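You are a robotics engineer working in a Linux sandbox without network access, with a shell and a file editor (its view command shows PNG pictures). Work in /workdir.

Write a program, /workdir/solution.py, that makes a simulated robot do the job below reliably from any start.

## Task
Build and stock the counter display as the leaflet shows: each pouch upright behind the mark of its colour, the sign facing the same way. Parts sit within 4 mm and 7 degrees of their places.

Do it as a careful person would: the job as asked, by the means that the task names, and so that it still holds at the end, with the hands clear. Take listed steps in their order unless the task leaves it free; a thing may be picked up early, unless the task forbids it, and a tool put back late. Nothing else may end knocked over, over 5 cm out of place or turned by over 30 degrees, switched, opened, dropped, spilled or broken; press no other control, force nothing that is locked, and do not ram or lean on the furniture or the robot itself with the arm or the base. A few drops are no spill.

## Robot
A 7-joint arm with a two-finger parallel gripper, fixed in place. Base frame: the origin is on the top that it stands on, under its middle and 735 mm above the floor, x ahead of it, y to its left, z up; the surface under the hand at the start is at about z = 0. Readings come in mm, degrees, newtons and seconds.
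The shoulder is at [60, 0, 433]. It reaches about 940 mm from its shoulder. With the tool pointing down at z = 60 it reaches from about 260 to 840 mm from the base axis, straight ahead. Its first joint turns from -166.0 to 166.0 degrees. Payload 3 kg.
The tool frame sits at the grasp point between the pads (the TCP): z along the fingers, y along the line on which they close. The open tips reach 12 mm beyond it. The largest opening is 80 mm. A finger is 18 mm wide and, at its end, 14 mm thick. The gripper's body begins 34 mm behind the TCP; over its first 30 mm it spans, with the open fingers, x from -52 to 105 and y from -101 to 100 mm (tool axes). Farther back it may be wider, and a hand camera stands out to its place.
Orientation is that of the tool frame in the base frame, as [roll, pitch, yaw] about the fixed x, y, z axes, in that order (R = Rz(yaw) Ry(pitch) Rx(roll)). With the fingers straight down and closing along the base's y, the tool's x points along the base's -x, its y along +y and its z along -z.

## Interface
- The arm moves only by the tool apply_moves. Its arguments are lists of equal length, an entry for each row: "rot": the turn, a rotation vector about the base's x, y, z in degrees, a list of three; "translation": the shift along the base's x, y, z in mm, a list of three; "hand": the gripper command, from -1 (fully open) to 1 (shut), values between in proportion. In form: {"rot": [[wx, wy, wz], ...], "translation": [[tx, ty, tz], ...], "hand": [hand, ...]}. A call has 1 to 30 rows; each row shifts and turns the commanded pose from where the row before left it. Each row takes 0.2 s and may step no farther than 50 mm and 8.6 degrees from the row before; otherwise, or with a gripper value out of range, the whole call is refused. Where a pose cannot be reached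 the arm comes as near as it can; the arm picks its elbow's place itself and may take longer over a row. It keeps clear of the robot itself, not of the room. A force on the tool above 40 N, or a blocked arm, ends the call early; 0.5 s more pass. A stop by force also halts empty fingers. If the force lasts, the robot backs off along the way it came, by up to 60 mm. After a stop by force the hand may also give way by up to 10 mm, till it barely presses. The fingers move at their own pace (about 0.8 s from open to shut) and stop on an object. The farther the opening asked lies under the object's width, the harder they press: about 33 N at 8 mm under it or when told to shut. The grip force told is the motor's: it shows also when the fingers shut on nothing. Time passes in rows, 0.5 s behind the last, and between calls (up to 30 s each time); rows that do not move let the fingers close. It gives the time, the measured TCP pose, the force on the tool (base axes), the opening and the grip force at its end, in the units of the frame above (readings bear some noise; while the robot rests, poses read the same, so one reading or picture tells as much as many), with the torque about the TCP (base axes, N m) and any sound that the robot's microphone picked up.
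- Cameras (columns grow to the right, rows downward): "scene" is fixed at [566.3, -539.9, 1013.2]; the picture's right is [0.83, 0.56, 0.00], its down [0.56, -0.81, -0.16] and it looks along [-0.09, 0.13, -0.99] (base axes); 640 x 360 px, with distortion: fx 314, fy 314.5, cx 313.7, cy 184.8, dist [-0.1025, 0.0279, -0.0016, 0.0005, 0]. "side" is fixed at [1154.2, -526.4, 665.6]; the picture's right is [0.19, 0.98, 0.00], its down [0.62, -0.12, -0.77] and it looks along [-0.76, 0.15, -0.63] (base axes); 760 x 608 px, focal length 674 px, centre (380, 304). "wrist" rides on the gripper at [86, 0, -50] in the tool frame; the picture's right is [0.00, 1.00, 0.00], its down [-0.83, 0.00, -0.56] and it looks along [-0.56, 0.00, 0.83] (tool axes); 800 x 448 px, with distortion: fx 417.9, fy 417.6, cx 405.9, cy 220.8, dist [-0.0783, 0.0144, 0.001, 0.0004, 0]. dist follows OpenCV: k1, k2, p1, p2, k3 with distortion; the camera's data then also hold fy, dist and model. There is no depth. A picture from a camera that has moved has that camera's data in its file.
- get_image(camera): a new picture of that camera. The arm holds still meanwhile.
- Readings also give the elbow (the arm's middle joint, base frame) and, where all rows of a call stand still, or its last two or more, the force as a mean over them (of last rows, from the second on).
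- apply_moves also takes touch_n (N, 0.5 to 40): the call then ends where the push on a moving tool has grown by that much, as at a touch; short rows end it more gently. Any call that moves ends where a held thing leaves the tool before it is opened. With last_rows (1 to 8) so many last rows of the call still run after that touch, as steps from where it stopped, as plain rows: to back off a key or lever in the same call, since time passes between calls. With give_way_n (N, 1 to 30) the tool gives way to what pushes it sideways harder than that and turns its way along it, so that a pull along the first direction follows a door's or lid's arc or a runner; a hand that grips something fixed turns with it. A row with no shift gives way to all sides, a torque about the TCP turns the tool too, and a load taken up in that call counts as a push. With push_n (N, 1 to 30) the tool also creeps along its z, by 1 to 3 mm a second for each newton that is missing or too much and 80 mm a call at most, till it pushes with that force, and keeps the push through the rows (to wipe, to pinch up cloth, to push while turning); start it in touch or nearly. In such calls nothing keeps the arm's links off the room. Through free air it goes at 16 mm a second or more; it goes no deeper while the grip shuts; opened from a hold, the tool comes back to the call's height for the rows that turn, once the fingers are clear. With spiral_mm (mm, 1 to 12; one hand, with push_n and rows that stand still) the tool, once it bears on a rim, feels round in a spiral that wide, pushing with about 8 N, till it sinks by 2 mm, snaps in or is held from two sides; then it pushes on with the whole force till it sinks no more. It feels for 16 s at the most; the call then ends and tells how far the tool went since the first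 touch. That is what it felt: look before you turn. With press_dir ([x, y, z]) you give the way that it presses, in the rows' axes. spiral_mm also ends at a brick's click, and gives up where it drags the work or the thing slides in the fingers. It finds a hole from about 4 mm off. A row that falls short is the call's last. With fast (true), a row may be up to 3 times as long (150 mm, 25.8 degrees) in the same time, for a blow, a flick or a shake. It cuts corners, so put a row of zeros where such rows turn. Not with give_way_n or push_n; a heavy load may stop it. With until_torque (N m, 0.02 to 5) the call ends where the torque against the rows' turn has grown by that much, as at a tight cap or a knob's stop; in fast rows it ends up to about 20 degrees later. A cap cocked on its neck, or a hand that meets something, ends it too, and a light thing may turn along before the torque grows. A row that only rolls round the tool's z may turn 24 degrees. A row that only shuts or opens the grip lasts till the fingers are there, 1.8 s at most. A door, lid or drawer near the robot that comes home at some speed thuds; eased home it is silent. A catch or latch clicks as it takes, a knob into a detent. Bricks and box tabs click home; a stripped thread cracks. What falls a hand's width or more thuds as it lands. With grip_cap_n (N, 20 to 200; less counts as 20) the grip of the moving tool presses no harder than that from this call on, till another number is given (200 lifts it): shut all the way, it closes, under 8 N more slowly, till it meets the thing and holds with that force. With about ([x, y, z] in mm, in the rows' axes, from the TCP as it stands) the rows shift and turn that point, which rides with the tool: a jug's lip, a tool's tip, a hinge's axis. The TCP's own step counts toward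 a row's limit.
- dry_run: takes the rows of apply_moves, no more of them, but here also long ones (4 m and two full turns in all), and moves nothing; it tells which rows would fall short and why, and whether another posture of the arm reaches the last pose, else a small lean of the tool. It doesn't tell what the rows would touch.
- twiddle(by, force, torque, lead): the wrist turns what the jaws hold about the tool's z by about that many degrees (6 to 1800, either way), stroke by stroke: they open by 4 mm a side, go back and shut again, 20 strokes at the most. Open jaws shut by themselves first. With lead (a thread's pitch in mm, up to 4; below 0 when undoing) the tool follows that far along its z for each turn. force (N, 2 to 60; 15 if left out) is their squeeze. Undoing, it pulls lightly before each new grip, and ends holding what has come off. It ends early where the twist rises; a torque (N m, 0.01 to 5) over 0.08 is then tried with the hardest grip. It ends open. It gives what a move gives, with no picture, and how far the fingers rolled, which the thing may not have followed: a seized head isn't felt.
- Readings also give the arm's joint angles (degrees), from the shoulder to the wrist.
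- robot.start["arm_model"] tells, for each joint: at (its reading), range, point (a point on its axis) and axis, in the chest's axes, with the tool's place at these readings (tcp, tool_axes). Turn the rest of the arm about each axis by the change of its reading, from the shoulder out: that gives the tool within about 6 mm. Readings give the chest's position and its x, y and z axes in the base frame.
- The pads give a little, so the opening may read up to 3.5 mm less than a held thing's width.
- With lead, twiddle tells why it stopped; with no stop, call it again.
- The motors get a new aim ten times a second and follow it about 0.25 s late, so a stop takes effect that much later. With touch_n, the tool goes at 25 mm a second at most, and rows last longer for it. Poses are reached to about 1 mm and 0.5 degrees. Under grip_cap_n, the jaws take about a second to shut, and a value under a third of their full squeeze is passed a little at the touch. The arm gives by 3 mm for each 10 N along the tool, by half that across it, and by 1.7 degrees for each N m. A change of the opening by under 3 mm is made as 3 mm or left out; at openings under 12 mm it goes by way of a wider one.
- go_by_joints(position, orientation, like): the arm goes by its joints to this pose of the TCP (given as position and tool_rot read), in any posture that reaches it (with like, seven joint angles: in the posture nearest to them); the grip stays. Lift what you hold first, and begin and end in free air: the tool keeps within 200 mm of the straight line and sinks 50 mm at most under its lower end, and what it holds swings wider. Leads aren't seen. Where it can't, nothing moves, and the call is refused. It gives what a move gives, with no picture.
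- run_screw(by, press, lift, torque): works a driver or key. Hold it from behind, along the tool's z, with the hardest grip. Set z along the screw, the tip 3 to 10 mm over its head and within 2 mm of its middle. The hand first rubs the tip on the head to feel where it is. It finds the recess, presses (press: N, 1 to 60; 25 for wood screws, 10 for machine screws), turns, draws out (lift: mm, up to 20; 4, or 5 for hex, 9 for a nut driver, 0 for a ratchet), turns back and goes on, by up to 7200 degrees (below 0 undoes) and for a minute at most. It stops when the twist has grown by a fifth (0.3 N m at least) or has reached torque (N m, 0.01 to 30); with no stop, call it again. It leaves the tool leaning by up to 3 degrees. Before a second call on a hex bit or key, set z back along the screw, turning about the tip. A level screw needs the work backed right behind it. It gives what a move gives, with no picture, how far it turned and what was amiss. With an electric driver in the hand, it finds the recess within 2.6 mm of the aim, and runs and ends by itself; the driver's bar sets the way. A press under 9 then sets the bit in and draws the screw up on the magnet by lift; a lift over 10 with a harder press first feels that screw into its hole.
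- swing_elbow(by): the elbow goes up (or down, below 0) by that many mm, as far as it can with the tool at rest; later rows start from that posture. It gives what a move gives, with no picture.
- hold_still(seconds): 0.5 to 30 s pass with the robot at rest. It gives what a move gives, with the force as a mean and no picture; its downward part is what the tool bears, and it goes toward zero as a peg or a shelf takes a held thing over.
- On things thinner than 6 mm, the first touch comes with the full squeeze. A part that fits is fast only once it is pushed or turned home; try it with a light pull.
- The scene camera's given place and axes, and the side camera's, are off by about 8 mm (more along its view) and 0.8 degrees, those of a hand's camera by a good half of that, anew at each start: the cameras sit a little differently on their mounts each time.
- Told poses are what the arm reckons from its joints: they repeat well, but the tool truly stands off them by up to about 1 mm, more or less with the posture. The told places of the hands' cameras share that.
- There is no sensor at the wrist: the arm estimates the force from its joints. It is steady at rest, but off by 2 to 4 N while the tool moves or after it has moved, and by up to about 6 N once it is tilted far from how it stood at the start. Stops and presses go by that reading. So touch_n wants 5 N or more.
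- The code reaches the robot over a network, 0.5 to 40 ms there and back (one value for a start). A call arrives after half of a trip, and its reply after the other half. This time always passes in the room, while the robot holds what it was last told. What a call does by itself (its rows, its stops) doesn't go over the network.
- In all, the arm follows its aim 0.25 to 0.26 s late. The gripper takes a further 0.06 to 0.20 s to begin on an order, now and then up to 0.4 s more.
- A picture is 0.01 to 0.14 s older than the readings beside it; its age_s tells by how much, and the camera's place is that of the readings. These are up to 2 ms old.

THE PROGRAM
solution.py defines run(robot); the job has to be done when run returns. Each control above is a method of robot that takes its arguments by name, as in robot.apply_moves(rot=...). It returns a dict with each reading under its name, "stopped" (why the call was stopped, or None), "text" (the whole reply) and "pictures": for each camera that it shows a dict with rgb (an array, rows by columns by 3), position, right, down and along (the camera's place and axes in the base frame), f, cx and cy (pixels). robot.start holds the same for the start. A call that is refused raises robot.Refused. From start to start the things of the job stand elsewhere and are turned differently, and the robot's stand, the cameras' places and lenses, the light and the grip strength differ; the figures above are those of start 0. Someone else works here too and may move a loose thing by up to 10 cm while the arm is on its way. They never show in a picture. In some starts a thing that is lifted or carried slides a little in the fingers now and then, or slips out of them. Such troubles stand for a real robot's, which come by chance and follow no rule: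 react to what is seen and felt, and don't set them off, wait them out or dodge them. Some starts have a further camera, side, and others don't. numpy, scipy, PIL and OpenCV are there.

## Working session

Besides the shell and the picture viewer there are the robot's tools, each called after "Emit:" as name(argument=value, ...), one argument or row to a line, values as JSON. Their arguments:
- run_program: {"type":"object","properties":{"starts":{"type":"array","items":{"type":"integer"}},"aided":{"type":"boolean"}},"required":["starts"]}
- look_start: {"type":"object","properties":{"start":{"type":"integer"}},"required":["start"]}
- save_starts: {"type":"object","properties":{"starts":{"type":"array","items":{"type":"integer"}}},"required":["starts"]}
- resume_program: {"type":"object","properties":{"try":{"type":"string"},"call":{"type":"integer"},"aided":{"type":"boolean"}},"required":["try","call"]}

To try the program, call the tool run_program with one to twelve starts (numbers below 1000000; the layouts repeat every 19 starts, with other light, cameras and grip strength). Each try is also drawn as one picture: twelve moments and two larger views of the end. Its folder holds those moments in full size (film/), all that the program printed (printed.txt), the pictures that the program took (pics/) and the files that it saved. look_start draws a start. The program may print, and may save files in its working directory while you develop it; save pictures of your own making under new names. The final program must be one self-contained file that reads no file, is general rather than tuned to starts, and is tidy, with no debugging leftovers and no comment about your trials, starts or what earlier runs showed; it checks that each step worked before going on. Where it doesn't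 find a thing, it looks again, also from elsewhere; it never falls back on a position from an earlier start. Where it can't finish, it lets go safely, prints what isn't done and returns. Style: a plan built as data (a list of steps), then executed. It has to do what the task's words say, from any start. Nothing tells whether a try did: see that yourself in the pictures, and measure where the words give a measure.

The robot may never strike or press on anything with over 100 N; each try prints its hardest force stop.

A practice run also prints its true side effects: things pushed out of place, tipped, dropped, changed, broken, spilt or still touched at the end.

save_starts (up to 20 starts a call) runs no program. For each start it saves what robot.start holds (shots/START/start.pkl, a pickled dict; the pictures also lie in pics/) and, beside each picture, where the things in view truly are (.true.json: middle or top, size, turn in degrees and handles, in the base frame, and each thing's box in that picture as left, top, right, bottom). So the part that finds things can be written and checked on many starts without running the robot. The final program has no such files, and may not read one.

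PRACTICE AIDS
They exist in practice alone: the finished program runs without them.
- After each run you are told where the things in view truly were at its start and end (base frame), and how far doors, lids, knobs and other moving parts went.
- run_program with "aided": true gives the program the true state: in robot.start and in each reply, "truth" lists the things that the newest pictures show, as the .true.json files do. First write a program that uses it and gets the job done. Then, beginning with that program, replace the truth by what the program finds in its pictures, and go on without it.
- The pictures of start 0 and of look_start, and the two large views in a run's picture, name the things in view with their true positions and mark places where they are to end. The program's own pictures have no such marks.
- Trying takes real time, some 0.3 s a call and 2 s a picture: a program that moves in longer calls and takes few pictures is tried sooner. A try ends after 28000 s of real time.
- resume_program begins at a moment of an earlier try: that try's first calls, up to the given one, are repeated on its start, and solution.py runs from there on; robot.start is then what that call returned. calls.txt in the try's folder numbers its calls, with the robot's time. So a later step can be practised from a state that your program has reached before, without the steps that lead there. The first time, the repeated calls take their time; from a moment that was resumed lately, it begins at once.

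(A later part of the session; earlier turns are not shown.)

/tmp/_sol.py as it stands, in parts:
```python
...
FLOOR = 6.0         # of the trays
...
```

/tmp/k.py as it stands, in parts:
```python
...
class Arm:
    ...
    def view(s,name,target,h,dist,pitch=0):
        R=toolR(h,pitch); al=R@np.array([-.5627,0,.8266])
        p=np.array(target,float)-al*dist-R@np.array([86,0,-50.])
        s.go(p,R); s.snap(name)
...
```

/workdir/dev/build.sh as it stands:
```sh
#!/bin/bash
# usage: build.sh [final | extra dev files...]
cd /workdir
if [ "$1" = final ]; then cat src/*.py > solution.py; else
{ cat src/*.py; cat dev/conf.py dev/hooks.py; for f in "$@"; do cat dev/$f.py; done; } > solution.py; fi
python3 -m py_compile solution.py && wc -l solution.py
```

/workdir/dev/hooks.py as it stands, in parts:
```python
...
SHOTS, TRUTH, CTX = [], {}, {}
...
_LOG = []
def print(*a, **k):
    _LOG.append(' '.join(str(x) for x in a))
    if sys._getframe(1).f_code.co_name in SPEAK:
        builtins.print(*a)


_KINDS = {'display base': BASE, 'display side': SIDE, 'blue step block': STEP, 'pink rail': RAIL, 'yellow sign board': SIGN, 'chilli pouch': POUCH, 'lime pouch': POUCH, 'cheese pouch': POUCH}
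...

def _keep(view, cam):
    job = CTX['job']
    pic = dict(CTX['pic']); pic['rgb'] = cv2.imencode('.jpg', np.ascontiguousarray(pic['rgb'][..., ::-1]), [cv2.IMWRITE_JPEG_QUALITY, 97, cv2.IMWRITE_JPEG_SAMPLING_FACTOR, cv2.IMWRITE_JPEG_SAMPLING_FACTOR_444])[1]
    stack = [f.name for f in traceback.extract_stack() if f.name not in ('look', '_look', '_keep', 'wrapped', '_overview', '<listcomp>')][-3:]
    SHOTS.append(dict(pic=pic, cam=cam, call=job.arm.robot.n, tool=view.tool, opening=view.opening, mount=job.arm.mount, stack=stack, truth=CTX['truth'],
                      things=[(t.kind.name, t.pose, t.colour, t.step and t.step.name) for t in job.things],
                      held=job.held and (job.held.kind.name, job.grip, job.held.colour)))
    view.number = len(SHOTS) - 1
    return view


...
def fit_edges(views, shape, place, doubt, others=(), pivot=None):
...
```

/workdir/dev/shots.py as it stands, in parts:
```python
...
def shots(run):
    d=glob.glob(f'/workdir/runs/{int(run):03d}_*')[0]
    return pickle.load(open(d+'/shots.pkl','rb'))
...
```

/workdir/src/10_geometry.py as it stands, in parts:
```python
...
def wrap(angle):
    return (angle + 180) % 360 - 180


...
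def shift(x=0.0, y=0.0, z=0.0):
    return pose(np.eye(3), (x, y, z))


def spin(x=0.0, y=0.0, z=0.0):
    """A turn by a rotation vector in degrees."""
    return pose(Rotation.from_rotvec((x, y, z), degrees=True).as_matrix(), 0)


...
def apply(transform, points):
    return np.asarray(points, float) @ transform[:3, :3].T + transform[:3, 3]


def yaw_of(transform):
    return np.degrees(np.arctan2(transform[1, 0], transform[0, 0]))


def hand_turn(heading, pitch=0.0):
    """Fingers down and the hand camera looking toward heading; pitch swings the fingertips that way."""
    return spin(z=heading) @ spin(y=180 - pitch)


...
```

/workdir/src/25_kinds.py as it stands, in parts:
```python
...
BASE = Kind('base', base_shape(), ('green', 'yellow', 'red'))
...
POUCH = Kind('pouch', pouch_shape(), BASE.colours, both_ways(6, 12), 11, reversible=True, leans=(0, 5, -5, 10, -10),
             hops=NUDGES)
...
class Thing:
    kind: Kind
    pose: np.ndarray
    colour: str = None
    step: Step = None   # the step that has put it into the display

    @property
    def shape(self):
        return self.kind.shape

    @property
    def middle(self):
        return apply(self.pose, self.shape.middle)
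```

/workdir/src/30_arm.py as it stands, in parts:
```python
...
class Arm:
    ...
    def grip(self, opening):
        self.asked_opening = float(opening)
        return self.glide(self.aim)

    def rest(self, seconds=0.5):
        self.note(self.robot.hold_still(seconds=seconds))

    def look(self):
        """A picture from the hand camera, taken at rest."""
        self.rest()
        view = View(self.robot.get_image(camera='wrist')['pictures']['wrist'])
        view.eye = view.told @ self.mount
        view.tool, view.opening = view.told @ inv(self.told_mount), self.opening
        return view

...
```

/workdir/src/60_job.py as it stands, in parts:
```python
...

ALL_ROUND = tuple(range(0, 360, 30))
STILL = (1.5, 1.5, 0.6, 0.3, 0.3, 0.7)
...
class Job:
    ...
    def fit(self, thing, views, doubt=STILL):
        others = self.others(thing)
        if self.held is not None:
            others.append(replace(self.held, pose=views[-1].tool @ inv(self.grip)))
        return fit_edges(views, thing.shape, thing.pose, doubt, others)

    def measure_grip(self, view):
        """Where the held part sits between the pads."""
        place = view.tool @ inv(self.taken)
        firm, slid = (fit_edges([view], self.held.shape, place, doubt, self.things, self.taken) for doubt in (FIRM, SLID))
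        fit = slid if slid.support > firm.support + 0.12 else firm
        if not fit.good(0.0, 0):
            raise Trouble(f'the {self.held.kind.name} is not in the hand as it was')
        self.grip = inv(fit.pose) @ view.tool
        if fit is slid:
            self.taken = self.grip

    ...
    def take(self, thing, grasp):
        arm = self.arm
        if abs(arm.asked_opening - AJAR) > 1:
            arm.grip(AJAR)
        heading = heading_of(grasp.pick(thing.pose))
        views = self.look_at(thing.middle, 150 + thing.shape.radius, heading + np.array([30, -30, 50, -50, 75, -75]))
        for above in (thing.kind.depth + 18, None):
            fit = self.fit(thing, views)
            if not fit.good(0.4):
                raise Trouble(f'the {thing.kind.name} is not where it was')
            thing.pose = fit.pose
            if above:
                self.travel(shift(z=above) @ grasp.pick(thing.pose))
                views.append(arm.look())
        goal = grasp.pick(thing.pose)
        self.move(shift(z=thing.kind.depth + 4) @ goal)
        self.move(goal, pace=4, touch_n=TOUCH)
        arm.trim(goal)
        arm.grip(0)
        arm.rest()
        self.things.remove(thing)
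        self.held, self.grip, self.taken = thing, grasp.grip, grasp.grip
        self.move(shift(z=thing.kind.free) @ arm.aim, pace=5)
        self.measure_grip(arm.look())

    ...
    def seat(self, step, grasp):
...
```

View /tmp/v.png

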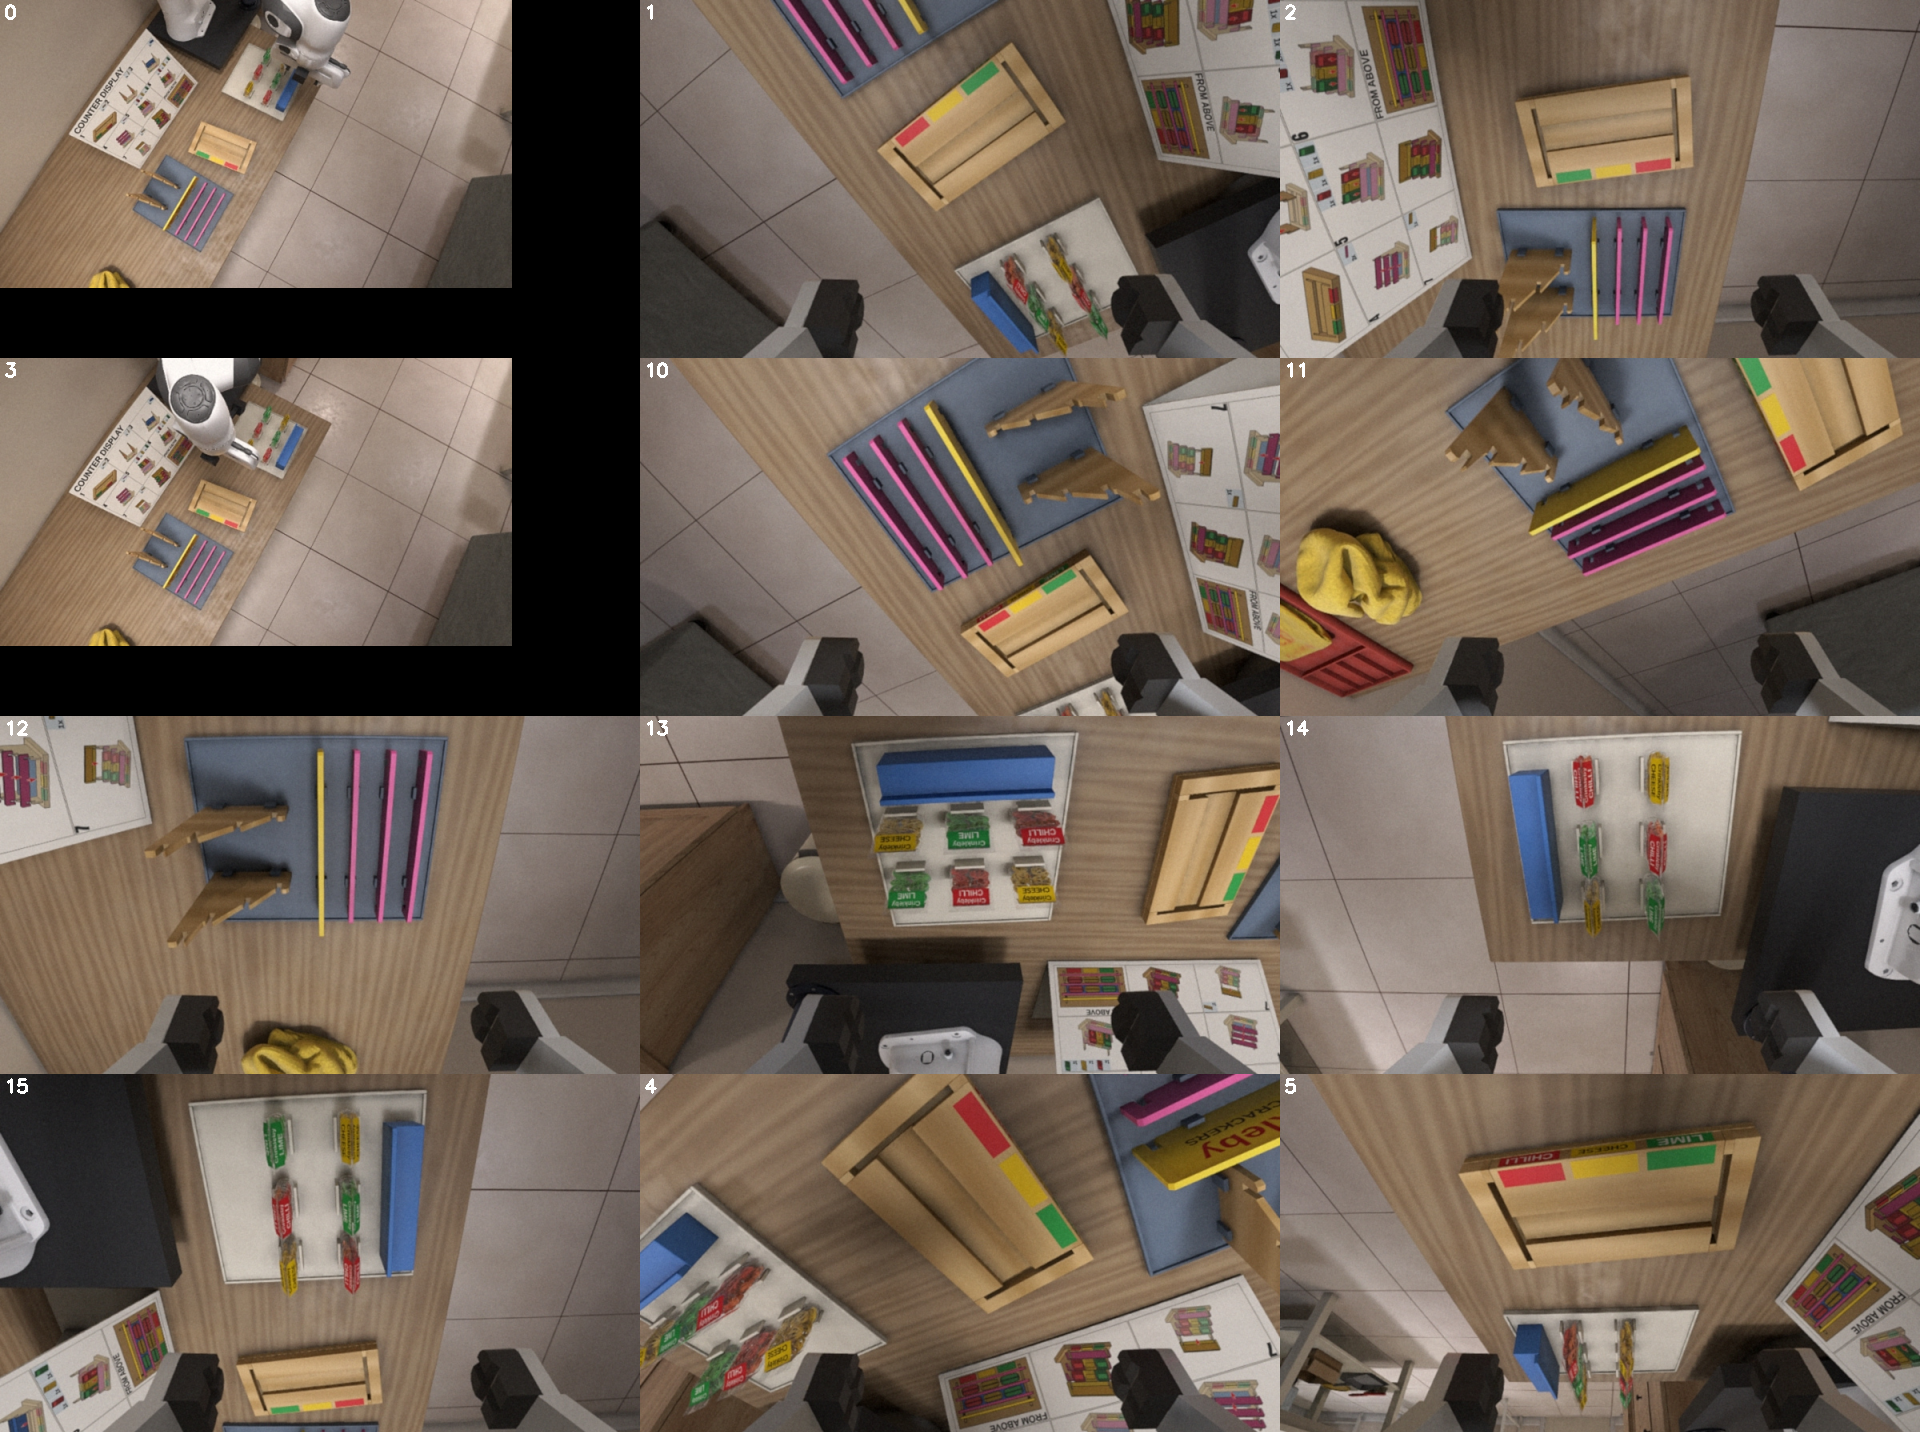

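```bash
cd /workdir; python3 dev/shots.py 10 3 0.8 0 58 59 60 61 62 63 64 65 66 67 68; tail -30 runs/010_start4/log.txt | cut -c1-220
```

```text
    fit fit ['base'] v[61] d=[ 0.62  0.08 -0.41  0.02 -0.08 -0.03] s=0.96 n=98 sd=[0.17 0.08 0.32 0.27 0.19 0.07]
    fit measure_grip ['pouch'] v[62] d=[ 0.01  0.02 -0.09  0.13  0.02  0.09] s=0.90 n=31 sd=[0.36 0.16 0.33 0.29 0.39 0.23]
    fit measure_grip ['pouch'] v[62] d=[ 0.1   0.03 -0.17  0.15  0.43  0.04] s=0.87 n=31 sd=[0.55 0.17 0.51 0.3  1.67 0.28]
    fit fit ['base'] v[62] d=[ 0.07  0.16  0.1  -0.04 -0.1  -0.  ] s=0.97 n=145 sd=[0.12 0.06 0.21 0.22 0.14 0.05]
    fit measure_grip ['pouch'] v[63] d=[ 0.01  0.05 -0.02  0.04 -0.03 -0.06] s=0.90 n=31 sd=[0.4  0.15 0.37 0.28 0.39 0.24]
    fit measure_grip ['pouch'] v[63] d=[ 0.98  0.02 -1.05 -0.06 -2.34 -0.14] s=0.94 n=31 sd=[0.5  0.16 0.46 0.28 1.62 0.26]
    fit fit ['base'] v[63] d=[-0.32 -0.21  0.71 -0.02  0.03  0.05] s=0.94 n=174 sd=[0.08 0.07 0.21 0.25 0.11 0.05]
   hop (0, 0) [-2.63 -0.67 -0.34 -0.21  0.28 -0.07]
[296] t=408.7 release
[298] t=411.0 inspect
    fit fit ['base'] v[64] d=[-0.04  0.33 -0.14 -0.07  0.09  0.01] s=0.93 n=272 sd=[0.11 0.07 0.27 0.21 0.17 0.05]
    fit fit ['pouch'] v[64] d=[-2.    1.5   0.56  0.66 -0.21 -0.02] s=0.63 n=54 sd=[0.63 0.42 1.27 0.61 0.91 0.56]
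back left pouch off by [-1.8  2.   0.6  0.7 -0.2 -0. ] 0.63 54
[301] t=414.0 select back middle pouch
    grasp [ 0.  0. 93.] z [ 0.  0. -1.] x [-1.  0. -0.] lean 0 cost 2.9 at [-12.68 423.21   6.59] seat [ 0.  9. 64.] cpu 1.9
[301] t=414.0 take
    fit fit ['pouch'] v[65] d=[-1.9  -1.37 -0.17 -0.07 -0.02 -0.15] s=0.77 n=52 sd=[0.36 0.19 0.56 0.24 0.3  0.33]
    fit fit ['pouch'] v[65, 66] d=[-0.29  0.04 -0.42 -0.15 -0.01 -0.05] s=0.76 n=112 sd=[0.31 0.12 0.36 0.2  0.27 0.2 ]
    fit measure_grip ['pouch'] v[67] d=[-0.    0.46  0.23  0.03  0.    0.02] s=0.55 n=33 sd=[0.6  0.2  0.43 0.36 0.4  0.31]
    fit measure_grip ['pouch'] v[67] d=[-3.58  0.49  0.5   0.08 -1.15 -0.03] s=0.79 n=28 sd=[0.65 0.24 0.65 0.38 1.8  0.38]
[315] t=430.2 seat back middle pouch
    fit measure_grip ['pouch'] v[68] d=[-0.09  0.04 -0.02  0.03 -0.01  0.06] s=0.75 n=28 sd=[0.37 0.18 0.34 0.32 0.39 0.29]
    fit measure_grip ['pouch'] v[68] d=[-4.67 -0.01 -0.81 -0.03 -2.45 -0.  ] s=0.82 n=22 sd=[0.98 0.28 0.81 0.47 2.58 0.4 ]
    fit fit ['base'] v[68] d=[-0.23 -0.23 -0.34 -0.02 -0.02 -0.  ] s=0.98 n=96 sd=[0.23 0.12 0.42 0.29 0.21 0.09]
  [322] apply_moves t=439.9 p=[392.0, 368.6, 244.3] F=[1.1, 0.6, 3.7] o=0.9 j=[54, 10, -6, 138, 0, 34, -50] stop=stopped in row 3: the force on the tool changed by as much a []
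 in move
    raise Trouble(f'a move was stopped: {stopped}')
<run_path>.Trouble: a move was stopped: stopped in row 3: the force on the tool changed by as much as was asked; the commanded pose now lies on the row's line, as far along as the tool got

END calls 322 pics 69 time 439.9 cpu 46
```

View /tmp/v.png

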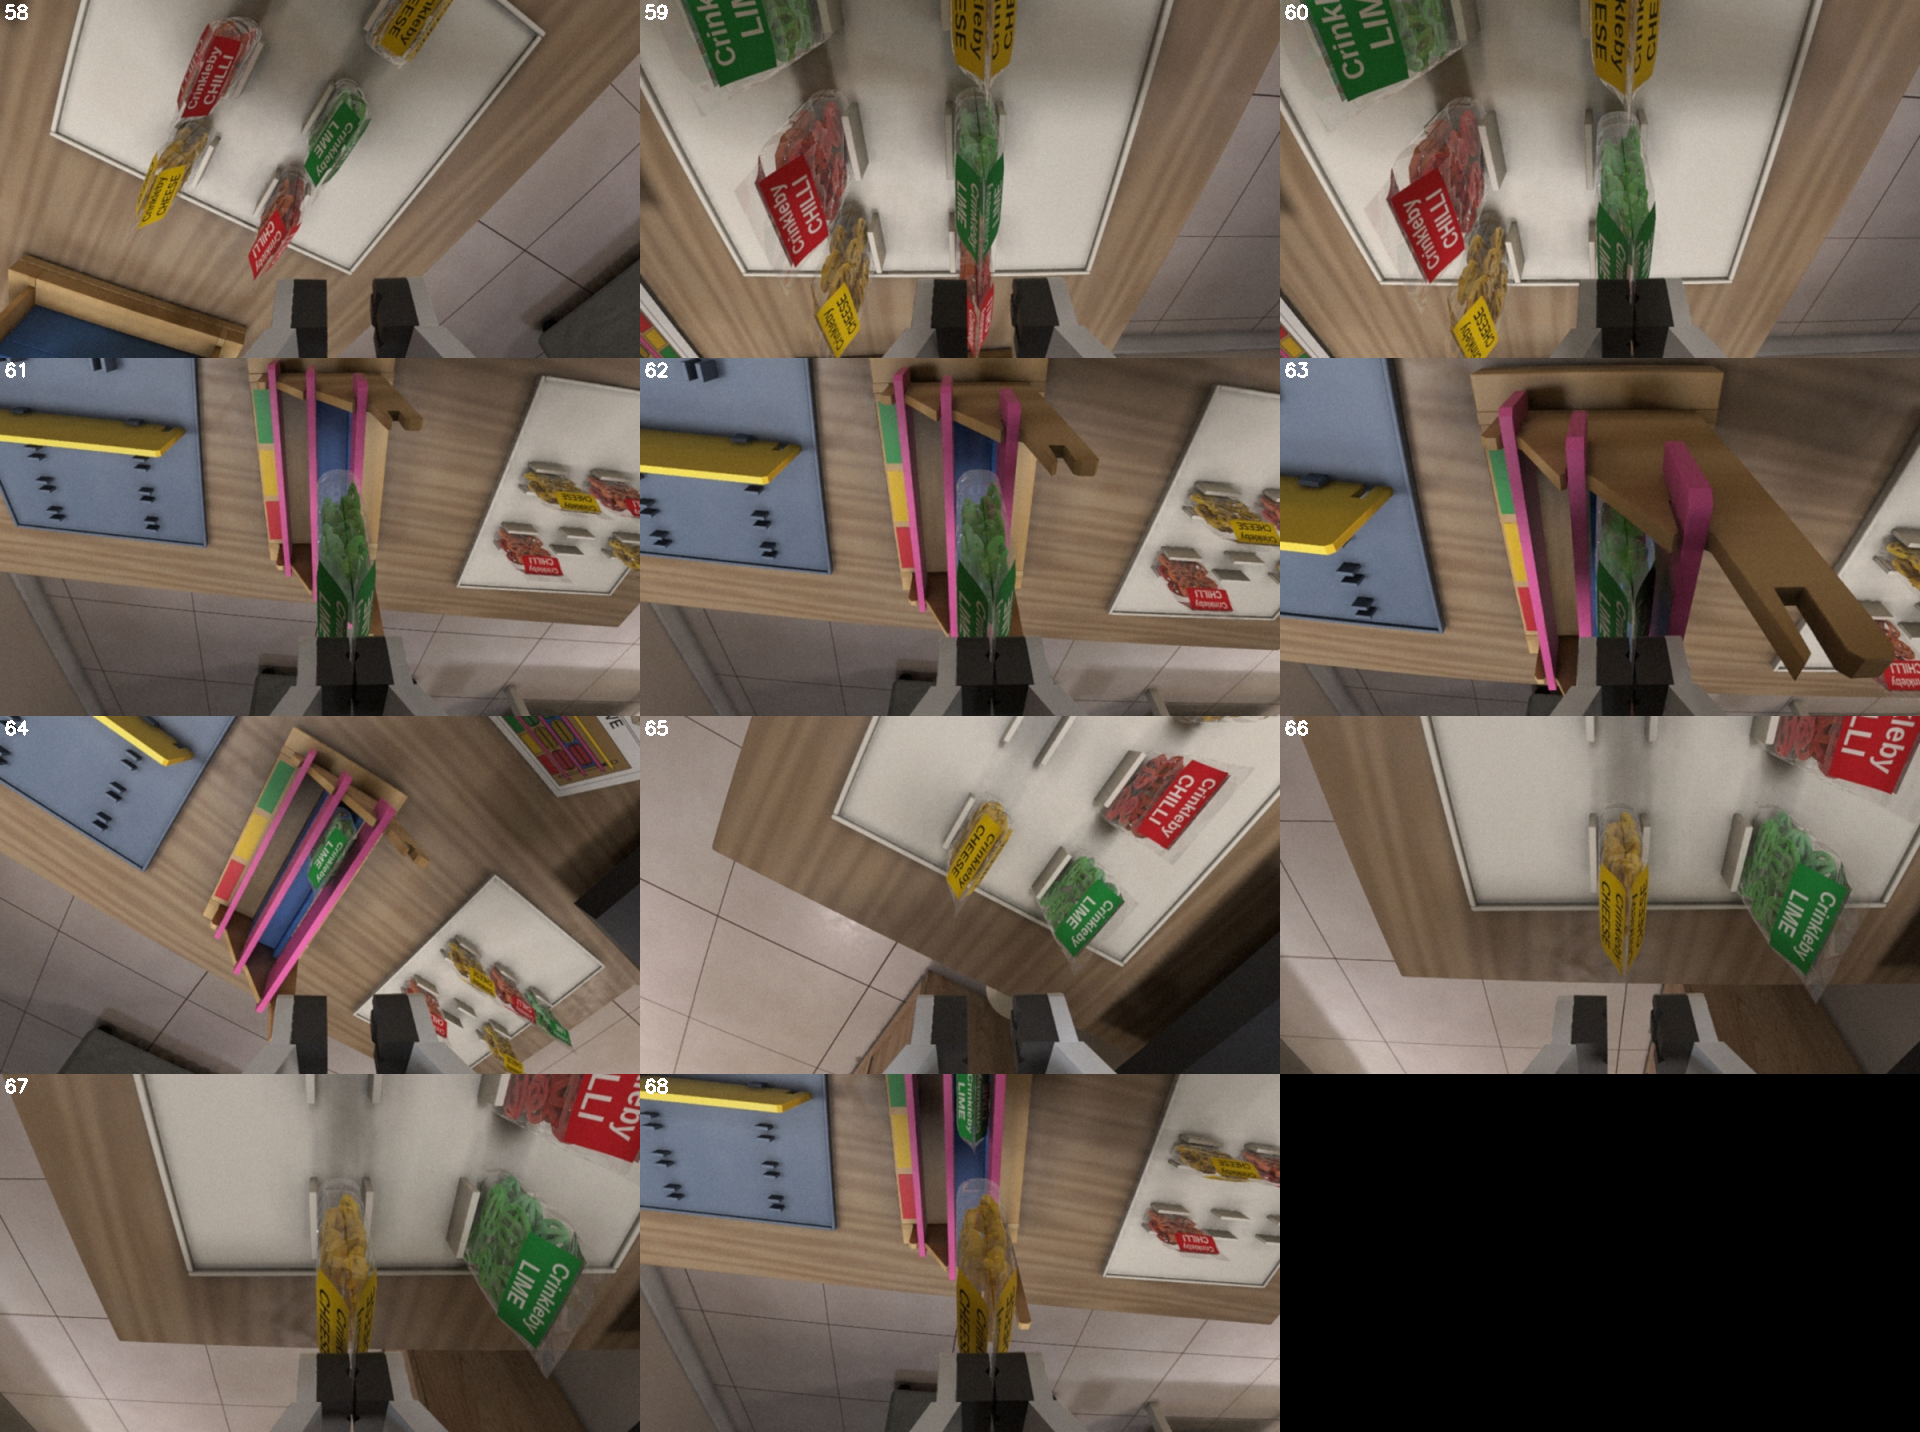

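```bash
cd /workdir; python3 - <<'E'
import sys; sys.path.insert(0,'dev')
from shots import *
S=shots(10)
for i in (61,):
    for t in S[i]['truth']: print(json.dumps(t)[:330])
E
cat runs/010_start4/printed.txt | tail -30 | cut -c1-200
```

```text
{"name": "display base", "centre": [400.0, 373.0, 12.0], "size": [236.0, 132.0, 24.0], "yaw": 98.0, "tilt": 0, "foot_top_z": [0.0, 24.0]}
{"name": "display side", "centre": [387.0, 467.0, 94.0], "size": [6.0, 106.0, 168.0], "yaw": 98.0, "tilt": 0, "foot_top_z": [10.0, 178.0]}
{"name": "display side", "centre": [413.0, 279.0, 94.0], "size": [6.0, 106.0, 168.0], "yaw": 98.0, "tilt": 0, "foot_top_z": [10.0, 178.0]}
{"name": "blue step block", "centre": [392.0, 372.0, 47.0], "size": [181.0, 38.0, 62.0], "yaw": 98.0, "tilt": 0, "foot_top_z": [16.0, 78.0]}
{"name": "pink rail", "centre": [439.0, 378.0, 48.0], "size": [220.0, 6.0, 36.0], "yaw": 98.0, "tilt": 0, "foot_top_z": [30.0, 66.0]}
{"name": "pink rail", "centre": [407.0, 374.0, 88.0], "size": [220.0, 6.0, 36.0], "yaw": 98.0, "tilt": 0, "foot_top_z": [70.0, 106.0]}
{"name": "pink rail", "centre": [376.0, 370.0, 123.0], "size": [220.0, 6.0, 36.0], "yaw": 98.0, "tilt": 0, "foot_top_z": [105.0, 141.0]}
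{"name": "yellow sign board", "centre": [658.0, 350.0, 40.0], "size": [220.0, 6.0, 68.0], "yaw": 180.0, "tilt": 0, "foot_top_z": [6.0, 74.0]}
{"name": "chilli pouch", "centre": [149.0, 430.0, 52.0], "size": [55.0, 21.0, 92.0], "yaw": -178.0, "tilt": 0, "foot_top_z": [6.0, 98.0]}
{"name": "lime pouch", "centre": [399.0, 318.0, 251.0], "size": [55.0, 21.0, 92.0], "yaw": -82.0, "tilt": 0, "foot_top_z": [205.0, 297.0]}
{"name": "cheese pouch", "centre": [-11.0, 424.0, 52.0], "size": [55.0, 21.0, 92.0], "yaw": -178.0, "tilt": 0, "foot_top_z": [6.0, 98.0]}
{"name": "cheese pouch", "centre": [152.0, 350.0, 52.0], "size": [55.0, 21.0, 92.0], "yaw": -178.0, "tilt": 0, "foot_top_z": [6.0, 98.0]}
{"name": "chilli pouch", "centre": [72.0, 347.0, 52.0], "size": [55.0, 21.0, 92.0], "yaw": -178.0, "tilt": 0, "foot_top_z": [6.0, 98.0]}
{"name": "lime pouch", "centre": [-8.0, 344.0, 52.0], "size": [55.0, 21.0, 92.0], "yaw": -178.0, "tilt": 0, "foot_top_z": [6.0, 98.0]}
{"name": "counter display leaflet", "centre": [421.0, 40.0, 133.0], "size": [420.0, 193.0, 265.0], "yaw": 178.0, "tilt": 0, "foot_top_z": [0.0, 265.0]}
{"name": "display parts tray", "centre": [658.0, 345.0, 13.0], "size": [250.0, 310.0, 26.0], "yaw": 180.0, "tilt": 0, "foot_top_z": [0.0, 26.0]}
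left side off by [ 1.  -0.1  0.  -0.1 -0.3 -0.6] 0.94 222
right side off by [ 0.6 -0.7  0.1  0.2 -0.1 -0.4] 0.85 265
step block off by [-0.   1.1  0.4  0.5  0.3  0. ] 0.94 252
front rail off by [-0.4  0.9  0.3  0.2  0.1 -0. ] 1.0 181
middle rail off by [ 0.4 -0.2  0.3 -1.   0.6  0.1] 0.98 185
back rail off by [-0.3  1.1  0.2 -0.1 -0.2 -0.1] 1.0 181
back left pouch off by [-1.8  2.   0.6  0.7 -0.2 -0. ] 0.63 54
 in move
    raise Trouble(f'a move was stopped: {stopped}')
<run_path>.Trouble: a move was stopped: stopped in row 3: the force on the tool changed by as much as was asked; the commanded pose now lies on the row's line, as far along as the tool got

END calls 322 pics 69 time 439.9 cpu 46
```

```bash
cd /workdir; python3 - <<'E'
import re
p='src/30_arm.py'; s=open(p).read()
s=s.replace("view.tool, view.opening = view.told @ inv(self.told_mount), self.opening","view.tool, view.opening = self.tool, self.opening")
open(p,'w').write(s)

p='src/60_job.py'; s=open(p).read()
s=s.replace("""        return fit_edges(views, thing.shape, thing.pose, doubt, others)
""","""        return fit_edges(views, thing.shape, levelled(thing.pose, thing.floor), doubt, others)
""")
s=s.replace("""        place = view.tool @ inv(self.taken)
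        firm, slid""","""        place = view.tool @ inv(self.taken)
        if self.held.kind is POUCH:
            return
        firm, slid""")
s=s.replace("heading + np.array([30, -30, 50, -50, 75, -75]))\n        for above","heading + ASKANCE)\n        for above")
s=s.replace("heading + np.array([30, -30, 50, -50, 75, -75]))","heading + ASKANCE)")
s=s.replace("ALL_ROUND = tuple(range(0, 360, 30))","ALL_ROUND = np.arange(0, 360, 30)\nASKANCE = np.array([50, -50, 70, -70, 30, -30, 90, -90])")
s=s.replace("""        arm.grip(0)
        arm.rest()
""","""        arm.grip(0)
        arm.look()
""")
open(p,'w').write(s)

p='src/10_geometry.py'; s=open(p).read()
s=s.replace("""def hand_turn(""","""def levelled(place, height):
    return shift(*place[:2, 3], height) @ spin(z=yaw_of(place))


def hand_turn(""")
open(p,'w').write(s)

p='src/25_kinds.py'; s=open(p).read()
s=s.replace("""    @property
    def middle(self):""","""    @property
    def floor(self):
        \"\"\"The height at which it stands.\"\"\"
        return self.step.seat[2] if self.step else 0.0 if self.kind is BASE else FLOOR

    @property
    def middle(self):""")
open(p,'w').write(s)

p='dev/hooks.py'; s=open(p).read()
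s=s.replace("""    view.number = len(SHOTS) - 1
""","""    view.number = len(SHOTS) - 1
    _events(job, view, CTX['truth'] or [])
""")
s=s.replace("""def _keep(view, cam):""","""def _events(job, view, truth):
    known = TRUTH.setdefault('known', [])
    held = None
    if job.held is not None and view.tool is not None:
        want = apply(view.tool @ inv(job.grip), job.held.shape.middle)
        cands = [t for t in truth if _KINDS.get(t['name']) is job.held.kind]
        held = min(cands, key=lambda t: np.linalg.norm(want - t['centre']), default=None)
        if held is None:
            print('    EVENT held thing not in view', view.number)
        else:
            off = (view.tool @ inv(job.grip))[:3, :3].T @ (held['centre'] - want)
            line = f"held {held['name']} v{view.number} off {off} tilt {held['tilt']} o={view.opening}"
            (event if np.linalg.norm(off) > 2.6 else print)('    ' + line)
    for t in truth:
        if t is held:
            continue
        same = [k for k in known if k['name'] == t['name']]
        if not any(np.linalg.norm(np.subtract(k['centre'], t['centre'])) < 2.5 and abs(wrap(k['yaw'] - t['yaw'])) < 2.5 and abs(k['tilt'] - t['tilt']) < 3 for k in same):
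            placed = [x for x in job.things if x.step and _KINDS.get(t['name']) is x.kind and np.linalg.norm(x.middle - t['centre']) < 3.5 and t['tilt'] < 4]
            if TRUTH.get('begun') and not placed:
                near = min(same, key=lambda k: np.linalg.norm(np.subtract(k['centre'], t['centre'])), default=None)
                if near:
                    event(f"    moved v{view.number} call {job.arm.robot.n} {t['name']} {t['centre']} yaw {t['yaw']} tilt {t['tilt']} from {near['centre']} yaw {near['yaw']}")
            known.append(t)
    TRUTH['begun'] = True


def event(*a):
    TRUTH['events'] = TRUTH.get('events', 0) + 1
    _LOG.append('EVENT ' + ' '.join(map(str, a)))
    if TRUTH['events'] <= 6:
        builtins.print(*a)


def _keep(view, cam):""")
open(p,'w').write(s)
E
cat > dev/conf.py <<'E'

VERBOSE = False
LOGFITS = ('fit', 'measure_grip')
TRACED = ('select', 'take', 'seat', 'release', 'inspect')
SPEAK = ('run',)
E
dev/build.sh aided
```

```text
1225 solution.py
```

Emit:
run_program(
  starts=[4,1,2,3],
  aided=true,
)

```text
start 4: the program ran to its end; ended at 323 s after 235 calls; force stops 0; side effects: cd rail1 is still touched; picture: runs/011_start4/film.png
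truly, at the start (base frame, mm): display base middle [401.0, 373.0, 12.0], turned 98.0 degrees; display side middle [707.0, 257.0, 90.0], turned 180.0 degrees; display side middle [617.0, 257.0, 90.0], turned 180.0 degrees; blue step block middle [66.0, 490.0, 37.0], turned -178.0 degrees; pink rail middle [658.0, 470.0, 24.0], turned 180.0 degrees; pink rail middle [658.0, 430.0, 24.0], turned 180.0 degrees; pink rail middle [658.0, 390.0, 24.0], turned 180.0 degrees; yellow sign board middle [658.0, 350.0, 40.0], turned 180.0 degrees; chilli pouch middle [149.0, 430.0, 52.0], turned -178.0 degrees; lime pouch middle [69.0, 427.0, 52.0], turned -178.0 degrees; cheese pouch middle [-11.0, 424.0, 52.0], turned -178.0 degrees; cheese pouch middle [152.0, 350.0, 52.0], turned -178.0 degrees; chilli pouch middle [72.0, 347.0, 52.0], turned -178.0 degrees; lime pouch middle [-8.0, 344.0, 52.0], turned -178.0 degrees; pouch tray middle [70.0, 382.0, 13.0], turned -178.0 degrees
truly, at the end (base frame, mm): display base middle [400.0, 373.0, 12.0], turned 98.0 degrees; display side middle [413.0, 279.0, 94.0], turned 98.0 degrees; display side middle [387.0, 467.0, 94.0], turned 98.0 degrees; blue step block middle [392.0, 372.0, 47.0], turned 98.0 degrees; pink rail middle [439.0, 379.0, 48.0], turned -82.0 degrees; pink rail middle [658.0, 431.0, 46.0], turned 180.0 degrees; pink rail middle [658.0, 391.0, 24.0], turned 180.0 degrees; yellow sign board middle [658.0, 351.0, 40.0], turned 180.0 degrees; chilli pouch middle [149.0, 430.0, 52.0], turned -178.0 degrees; lime pouch middle [69.0, 427.0, 52.0], turned -178.0 degrees; cheese pouch middle [-11.0, 424.0, 52.0], turned -178.0 degrees; cheese pouch middle [152.0, 350.0, 52.0], turned -178.0 degrees; chilli pouch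 middle [72.0, 347.0, 52.0], turned -178.0 degrees; lime pouch middle [-8.0, 344.0, 52.0], turned -178.0 degrees; display parts tray middle [658.0, 346.0, 13.0], turned 180.0 degrees; yellow t-shirt middle [1086.0, 301.0, 35.0], its own corners (two of the hem, then the upper outer ends) [[1026.0, 276.0, 1.0], [1077.0, 323.0, 1.0], [1192.0, 290.0, 1.0], [1111.0, 262.0, 1.0]], the middle of its top edge [1102.0, 279.0, 77.0], 17% lying open
np.subtract(k['centre'], t['centre'])) < 2.5 and abs(wrap(k['yaw'] - t['yaw'])) < 2.5 and abs(k['tilt'] - t['tilt']) < 3 for k in same):
                                                                                        ~^^^^^^^
KeyError: 'yaw'

END calls 235 pics 52 time 322.8 cpu 36

start 1: the program ran to its end; ended at 544 s after 426 calls; force stops 0; side effects: none; picture: runs/011_start1/film.png
truly, at the start (base frame, mm): display base middle [426.0, -286.0, 12.0], turned 78.0 degrees; display side middle [56.0, -221.0, 90.0], turned 2.0 degrees; display side middle [146.0, -218.0, 90.0], turned 2.0 degrees; blue step block middle [671.0, -396.0, 37.0], turned -5.0 degrees; pink rail middle [113.0, -432.0, 24.0], turned 2.0 degrees; pink rail middle [112.0, -392.0, 24.0], turned 2.0 degrees; pink rail middle [110.0, -352.0, 24.0], turned 2.0 degrees; yellow sign board middle [109.0, -312.0, 40.0], turned 2.0 degrees; chilli pouch middle [597.0, -326.0, 52.0], turned -5.0 degrees; lime pouch middle [677.0, -334.0, 52.0], turned -5.0 degrees; cheese pouch middle [756.0, -341.0, 52.0], turned -5.0 degrees; cheese pouch middle [604.0, -247.0, 52.0], turned -5.0 degrees; chilli pouch middle [684.0, -254.0, 52.0], turned -5.0 degrees; lime pouch middle [764.0, -261.0, 52.0], turned -5.0 degrees; display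 parts tray middle [109.0, -307.0, 13.0], turned 2.0 degrees
truly, at the end (base frame, mm): display base middle [425.0, -285.0, 12.0], turned 77.0 degrees; display side middle [446.0, -193.0, 94.0], turned 77.0 degrees; display side middle [404.0, -378.0, 94.0], turned 77.0 degrees; blue step block middle [417.0, -285.0, 47.0], turned 77.0 degrees; pink rail middle [464.0, -294.0, 48.0], turned 77.0 degrees; pink rail middle [433.0, -287.0, 88.0], turned 78.0 degrees; pink rail middle [401.0, -281.0, 123.0], turned 77.0 degrees; yellow sign board middle [109.0, -312.0, 40.0], turned 2.0 degrees; chilli pouch middle [597.0, -326.0, 52.0], turned -5.0 degrees; lime pouch middle [677.0, -334.0, 52.0], turned -5.0 degrees; cheese pouch middle [417.0, -284.0, 110.0], turned 77.0 degrees; cheese pouch middle [604.0, -247.0, 52.0], turned -5.0 degrees; chilli pouch middle [430.0, -225.0, 110.0], turned 77.0 degrees; lime pouch middle [404.0, -342.0, 110.0], turned 77.0 degrees; counter display leaflet middle [394.0, -5.0, 133.0], turned -4.0 degrees; pouch tray middle [681.0, -289.0, 13.0], turned -5.0 degrees
    moved v47 call 223 display side [445.0, -196.0, 94.0] yaw 77.0 tilt 2 from [446.0, -193.0, 94.0] yaw 77.0
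tep)
                   ~~~~~~~~~~~^^^^^^
  File "solution.py", line 1176, in wrapped
    r = f(self, *a, **k)
  File "solution.py", line 947, in select
    raise Trouble(f'no {step.kind.name} can be taken')
<run_path>.Trouble: no pouch can be taken

END calls 426 pics 89 time 544.0 cpu 60

start 2: the program ran to its end; ended at 135 s after 97 calls; force stops 0; side effects: none; picture: runs/011_start2/film.png
truly, at the start (base frame, mm): display base middle [418.0, -267.0, 12.0], turned 77.0 degrees; display side middle [63.0, -213.0, 90.0], turned 1.0 degrees; display side middle [153.0, -212.0, 90.0], turned 1.0 degrees; blue step block middle [675.0, -425.0, 37.0], turned -6.0 degrees; pink rail middle [115.0, -426.0, 24.0], turned 1.0 degrees; pink rail middle [115.0, -386.0, 24.0], turned 1.0 degrees; pink rail middle [115.0, -346.0, 24.0], turned 1.0 degrees; yellow sign board middle [114.0, -306.0, 40.0], turned 1.0 degrees; chilli pouch middle [602.0, -354.0, 52.0], turned -6.0 degrees; lime pouch middle [682.0, -363.0, 52.0], turned -6.0 degrees; cheese pouch middle [761.0, -371.0, 52.0], turned -6.0 degrees; cheese pouch middle [611.0, -275.0, 52.0], turned -6.0 degrees; chilli pouch middle [690.0, -283.0, 52.0], turned -6.0 degrees; lime pouch middle [770.0, -292.0, 52.0], turned -6.0 degrees; counter display leaflet middle [445.0, 7.0, 133.0], turned -6.0 degrees
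truly, at the end (base frame, mm): display base middle [417.0, -267.0, 12.0], turned 77.0 degrees; display side middle [63.0, -213.0, 90.0], turned 1.0 degrees; display side middle [397.0, -360.0, 94.0], turned 77.0 degrees; blue step block middle [675.0, -425.0, 37.0], turned -6.0 degrees; pink rail middle [115.0, -426.0, 24.0], turned 1.0 degrees; pink rail middle [115.0, -386.0, 24.0], turned 1.0 degrees; pink rail middle [115.0, -346.0, 24.0], turned 1.0 degrees; yellow sign board middle [114.0, -306.0, 40.0], turned 1.0 degrees; chilli pouch middle [602.0, -354.0, 52.0], turned -6.0 degrees; lime pouch middle [682.0, -363.0, 52.0], turned -6.0 degrees; cheese pouch middle [761.0, -371.0, 52.0], turned -6.0 degrees; cheese pouch middle [611.0, -275.0, 52.0], turned -6.0 degrees; chilli pouch middle [690.0, -283.0, 52.0], turned -6.0 degrees; lime pouch middle [770.0, -292.0, 52.0], turned -6.0 degrees; display parts tray middle [114.0, -301.0, 13.0], turned 1.0 degrees; yellow t-shirt middle [-336.0, -251.0, 35.0], its own corners (two of the hem, then the upper outer ends) [[-276.0, -227.0, 1.0], [-327.0, -274.0, 1.0], [-442.0, -240.0, 1.0], [-361.0, -212.0, 1.0]], the middle of its top edge [-352.0, -230.0, 77.0], 17% lying open
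np.subtract(k['centre'], t['centre'])) < 2.5 and abs(wrap(k['yaw'] - t['yaw'])) < 2.5 and abs(k['tilt'] - t['tilt']) < 3 for k in same):
                                                                                        ~^^^^^^^
KeyError: 'yaw'

END calls 97 pics 25 time 135.1 cpu 15

start 3: the program ran to its end; ended at 462 s after 366 calls; force stops 0; side effects: cd green1 is still touched; picture: runs/011_start3/film.png
truly, at the start (base frame, mm): display base middle [540.0, 50.0, 12.0], turned -150.0 degrees; display side middle [670.0, -306.0, 90.0], turned 135.0 degrees; display side middle [606.0, -243.0, 90.0], turned 135.0 degrees; blue step block middle [374.0, 303.0, 37.0], turned 135.0 degrees; pink rail middle [785.0, -120.0, 24.0], turned 135.0 degrees; pink rail middle [757.0, -148.0, 24.0], turned 135.0 degrees; pink rail middle [728.0, -177.0, 24.0], turned 135.0 degrees; yellow sign board middle [700.0, -205.0, 40.0], turned 135.0 degrees; chilli pouch middle [386.0, 202.0, 52.0], turned 135.0 degrees; lime pouch middle [329.0, 259.0, 52.0], turned 135.0 degrees; cheese pouch middle [273.0, 315.0, 52.0], turned 135.0 degrees; cheese pouch middle [329.0, 146.0, 52.0], turned 135.0 degrees; chilli pouch middle [272.0, 202.0, 52.0], turned 135.0 degrees; lime pouch middle [216.0, 259.0, 52.0], turned 135.0 degrees; pouch tray middle [297.0, 227.0, 13.0], turned 135.0 degrees
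truly, at the end (base frame, mm): display base middle [540.0, 50.0, 12.0], turned -150.0 degrees; display side middle [457.0, 2.0, 94.0], turned -150.0 degrees; display side middle [622.0, 98.0, 94.0], turned -150.0 degrees; blue step block middle [543.0, 43.0, 47.0], turned -150.0 degrees; pink rail middle [520.0, 85.0, 48.0], turned -150.0 degrees; pink rail middle [535.0, 56.0, 88.0], turned -150.0 degrees; pink rail middle [552.0, 30.0, 123.0], turned 30.0 degrees; yellow sign board middle [700.0, -205.0, 40.0], turned 135.0 degrees; chilli pouch middle [386.0, 202.0, 52.0], turned 135.0 degrees; lime pouch middle [329.0, 259.0, 52.0], turned 135.0 degrees; cheese pouch middle [273.0, 315.0, 52.0], turned 135.0 degrees; cheese pouch middle [329.0, 146.0, 52.0], turned 135.0 degrees; chilli pouch middle [272.0, 202.0, 52.0], turned 135.0 degrees; lime pouch middle [596.0, 71.0, 191.0], turned 30.0 degrees; display parts tray middle [696.0, -209.0, 13.0], turned 135.0 degrees; pouch tray middle [297.0, 227.0, 13.0], turned 135.0 degrees
^^^
  File "solution.py", line 1012, in set_in
    self.feel(*[shift(*hop, height - 10) @ seat] * (height > 14), end)
               ~~~~~~~~~~~~~~~~~~~~~~~~~~~~~~~~~~^~~~~~~~~~~~~~~
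TypeError: can't multiply sequence by non-int of type 'numpy.bool'

END calls 366 pics 74 time 461.7 cpu 49
```

```bash
cd /workdir; sed -i "s/    for t in truth:\n        if t is held/XX/" dev/hooks.py; python3 - <<'E'
p='dev/hooks.py'; s=open(p).read()
s=s.replace("        if t is held:\n","        if t is held or 'yaw' not in t or 'tilt' not in t:\n")
open(p,'w').write(s)
p='dev/shots.py'; s=open(p).read()
s=s.replace("d=glob.glob(f'/workdir/runs/{int(run):03d}_*')[0]","r,_,st=str(run).partition('/'); d=glob.glob(f'/workdir/runs/{int(r):03d}_start{st or \"*\"}')[0]")
open(p,'w').write(s)
E
grep -v "fit \|held " runs/011_start1/log.txt | cut -c1-170 | grep -v "^\[" | head -70; grep "held.*pouch" runs/011_start1/log.txt | cut -c1-100
```

```text
mount [-3.95 -0.88 -4.43 -0.27 -0.33  0.55] quality 0.9998619817674669 base [ 426.99 -286.03   -0.37    0.02   -0.06   77.33]
    grasp [ 0.    4.   95.86] z [ 0.    0.48 -0.87] x [0.   0.87 0.48] lean 0 cost 4.0 at [ 148.04 -217.99    6.28] seat [-95.2   0.   10. ] cpu 3.0
  [85] apply_moves t=113.5 p=[398.9, -377.1, 121.4] F=[0.9, -0.1, 0.6] o=5.7 j=[-45, 35, 0, 117, -17, 50, -18] stop=stopped in row 4: the force on the tool changed by as 
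  [88] apply_moves t=118.8 p=[402.2, -377.8, 104.9] F=[-0.4, -0.7, 1.7] o=5.7 j=[-43, 39, 0, 113, -18, 55, -18] stop=stopped in row 12: the force on the tool changed by a
   hop (0, 0) [ 0.22 -0.58  0.92  0.24  0.13  0.6 ]
left side off by [ 0.5 -0.6  0.4 -0.1 -0.1 -0.1] 0.93 163
    grasp [ 0.    4.   95.86] z [ 0.    0.48 -0.87] x [0.   0.87 0.48] lean 0 cost 4.5 at [  57.86 -220.69    6.18] seat [95.2  0.  10. ] cpu 0.7
  [126] apply_moves t=161.1 p=[439.6, -191.0, 121.5] F=[0.9, -0.1, 0.4] o=5.7 j=[-30, 27, 4, 132, -11, 46, -3] stop=stopped in row 4: the force on the tool changed by as 
  [131] apply_moves t=165.5 p=[439.5, -190.2, 120.8] F=[0.3, -0.5, 1.6] o=5.7 j=[-30, 28, 5, 132, -11, 46, -3] stop=stopped in row 4: the force on the tool changed by as 
   hop (0, 0) [ 0.9   0.21 16.5  -2.3  -0.2   0.03]
   hop (0.3, 0) [ 0.18 -0.61 -0.98  0.    0.15  0.02]
right side off by [-0.1 -0.4  0.8  0.  -0.1 -0. ] 0.94 163
    grasp [32.  16.  64.5] z [ 0.  0. -1.] x [-1.  0. -0.] lean 0 cost 3.4 at [ 671.71 -396.75    5.39] seat [ 0.  8. 16.] cpu 1.4
  [183] apply_moves t=236.4 p=[408.8, -248.5, 80.6] F=[0.5, -0.5, -0.2] o=5.7 j=[-36, 30, 0, 146, -1, 4, -112] stop=stopped in row 7: the force on the tool changed by as 
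   hop (0, 0) [ 0.87 -0.58  0.67  0.23 -0.09  0.2 ]
step block off by [-1.4  0.1  1.1  0.9 -0.1 -0.2] 0.95 230
    grasp [16.  0. 27.] z [ 0.  0. -1.] x [-1.  0. -0.] lean 0 cost 0.4 at [ 113.96 -432.27    6.18] seat [  0. -40.  30.] cpu 5.7
  [221] apply_moves t=287.0 p=[467.7, -278.7, 57.7] F=[0.8, 0.6, 0.5] o=5.7 j=[-35, 38, 0, 132, -1, 9, -111] stop=stopped in row 21: the force on the tool changed by as m
EVENT     moved v47 call 223 display side [445.0, -196.0, 94.0] yaw 77.0 tilt 2 from [446.0, -193.0, 94.0] yaw 77.0
   hop (0, 0) [ 0.03 -0.31  0.25 -0.06 -0.03  0.17]
front rail off by [-0.4 -0.2 -0.   0.2 -0.2 -0.3] 0.97 201
    grasp [ 0.  0. 39.] z [ 0.  0. -1.] x [-1.  0. -0.] lean 0 cost 3.4 at [ 112.81 -392.21    6.17] seat [ 0. -8. 70.] cpu 4.5
  [259] apply_moves t=336.1 p=[433.6, -287.0, 109.0] F=[1.4, 0.1, 0.7] o=5.3 j=[-46, 28, 6, 140, -12, 13, -107] stop=stopped in row 21: the force on the tool changed by a
   hop (0, 0) [ 0.48 -1.    0.33 -0.7  -0.32  0.02]
middle rail off by [-0.6 -0.8  0.7  0.3  0.2  0.1] 0.97 201
    grasp [ 0.  0. 39.] z [ 0.  0. -1.] x [-1.  0. -0.] lean 0 cost 4.3 at [ 111.73 -352.12    6.08] seat [  0.   24.  105.2] cpu 2.1
  [299] apply_moves t=385.3 p=[401.1, -280.6, 144.4] F=[0.1, 0.4, 1.5] o=5.3 j=[-44, 19, 3, 147, -4, 14, -114] stop=stopped in row 22: the force on the tool changed by as
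   hop (0, 0) [ 0.26  0.25  0.02 -0.04  0.13  0.06]
back rail off by [-1.   0.7  0.4  0.1  0.   0.1] 0.98 198
    grasp [ 0.  0. 96.] z [ 0.  0. -1.] x [-1.  0. -0.] lean 0 cost 2.5 at [ 764.85 -261.68    4.41] seat [-59.1   9.   64. ] cpu 1.9
   hop (0, 0) [-0.41 -0.24  0.31 -0.11 -0.04 -0.12]
back left pouch off by [-1.2  1.8 -0.4  2.1  0.1  0. ] 0.88 50
    grasp [ 0.  0. 96.] z [ 0.  0. -1.] x [-1.  0. -0.] lean 0 cost 2.5 at [ 757.48 -341.58    4.49] seat [ 0.  9. 64.] cpu 1.7
   hop (0, 0) [-1.15  0.65 -0.16  0.15 -0.16  0.16]
back middle pouch off by [-0.7 -2.1 -0.1 -0.7  0.1 -0.1] 0.97 36
    grasp [ 0.  0. 96.] z [ 0.  0. -1.] x [-1.  0. -0.] lean 0 cost 2.5 at [ 684.94 -254.14    4.68] seat [59.1  9.  64. ] cpu 1.7
   hop (0, 0) [ 0.51  0.49 -0.55 -0.02 -0.06  0.13]
back right pouch off by [0.6 0.2 0.1 0.1 0.3 0. ] 0.75 52
tep)
                   ~~~~~~~~~~~^^^^^^
  File "solution.py", line 1176, in wrapped
    r = f(self, *a, **k)
  File "solution.py", line 947, in select
    raise Trouble(f'no {step.kind.name} can be taken')
<run_path>.Trouble: no pouch can be taken

END calls 426 pics 89 time 544.0 cpu 60
    held lime pouch v68 off [-1.12  0.38  0.9 ] tilt 0 o=1.1
    held lime pouch v69 off [-0.25 -0.45  0.8 ] tilt 0 o=1.1
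    held lime pouch v70 off [-0.69 -0.34  0.6 ] tilt 0 o=1.1
    held lime pouch v71 off [-0.9   0.12  1.  ] tilt 0 o=1.1
    held cheese pouch v76 off [ 0.94 -0.24  0.2 ] tilt 0 o=1.1
    held cheese pouch v77 off [ 0.29  0.03 -0.  ] tilt 0 o=1.1
    held cheese pouch v78 off [ 0.6  -0.41 -0.2 ] tilt 0 o=1.1
    held cheese pouch v79 off [ 0.97 -0.22  0.2 ] tilt 0 o=1.1
    held chilli pouch v84 off [0.84 0.71 1.  ] tilt 0 o=1.1
    held chilli pouch v85 off [0.3  0.09 0.6 ] tilt 0 o=1.1
    held chilli pouch v86 off [ 0.27 -0.23  0.2 ] tilt 0 o=1.1
    held chilli pouch v87 off [0.52 0.04 0.5 ] tilt 0 o=1.1
```

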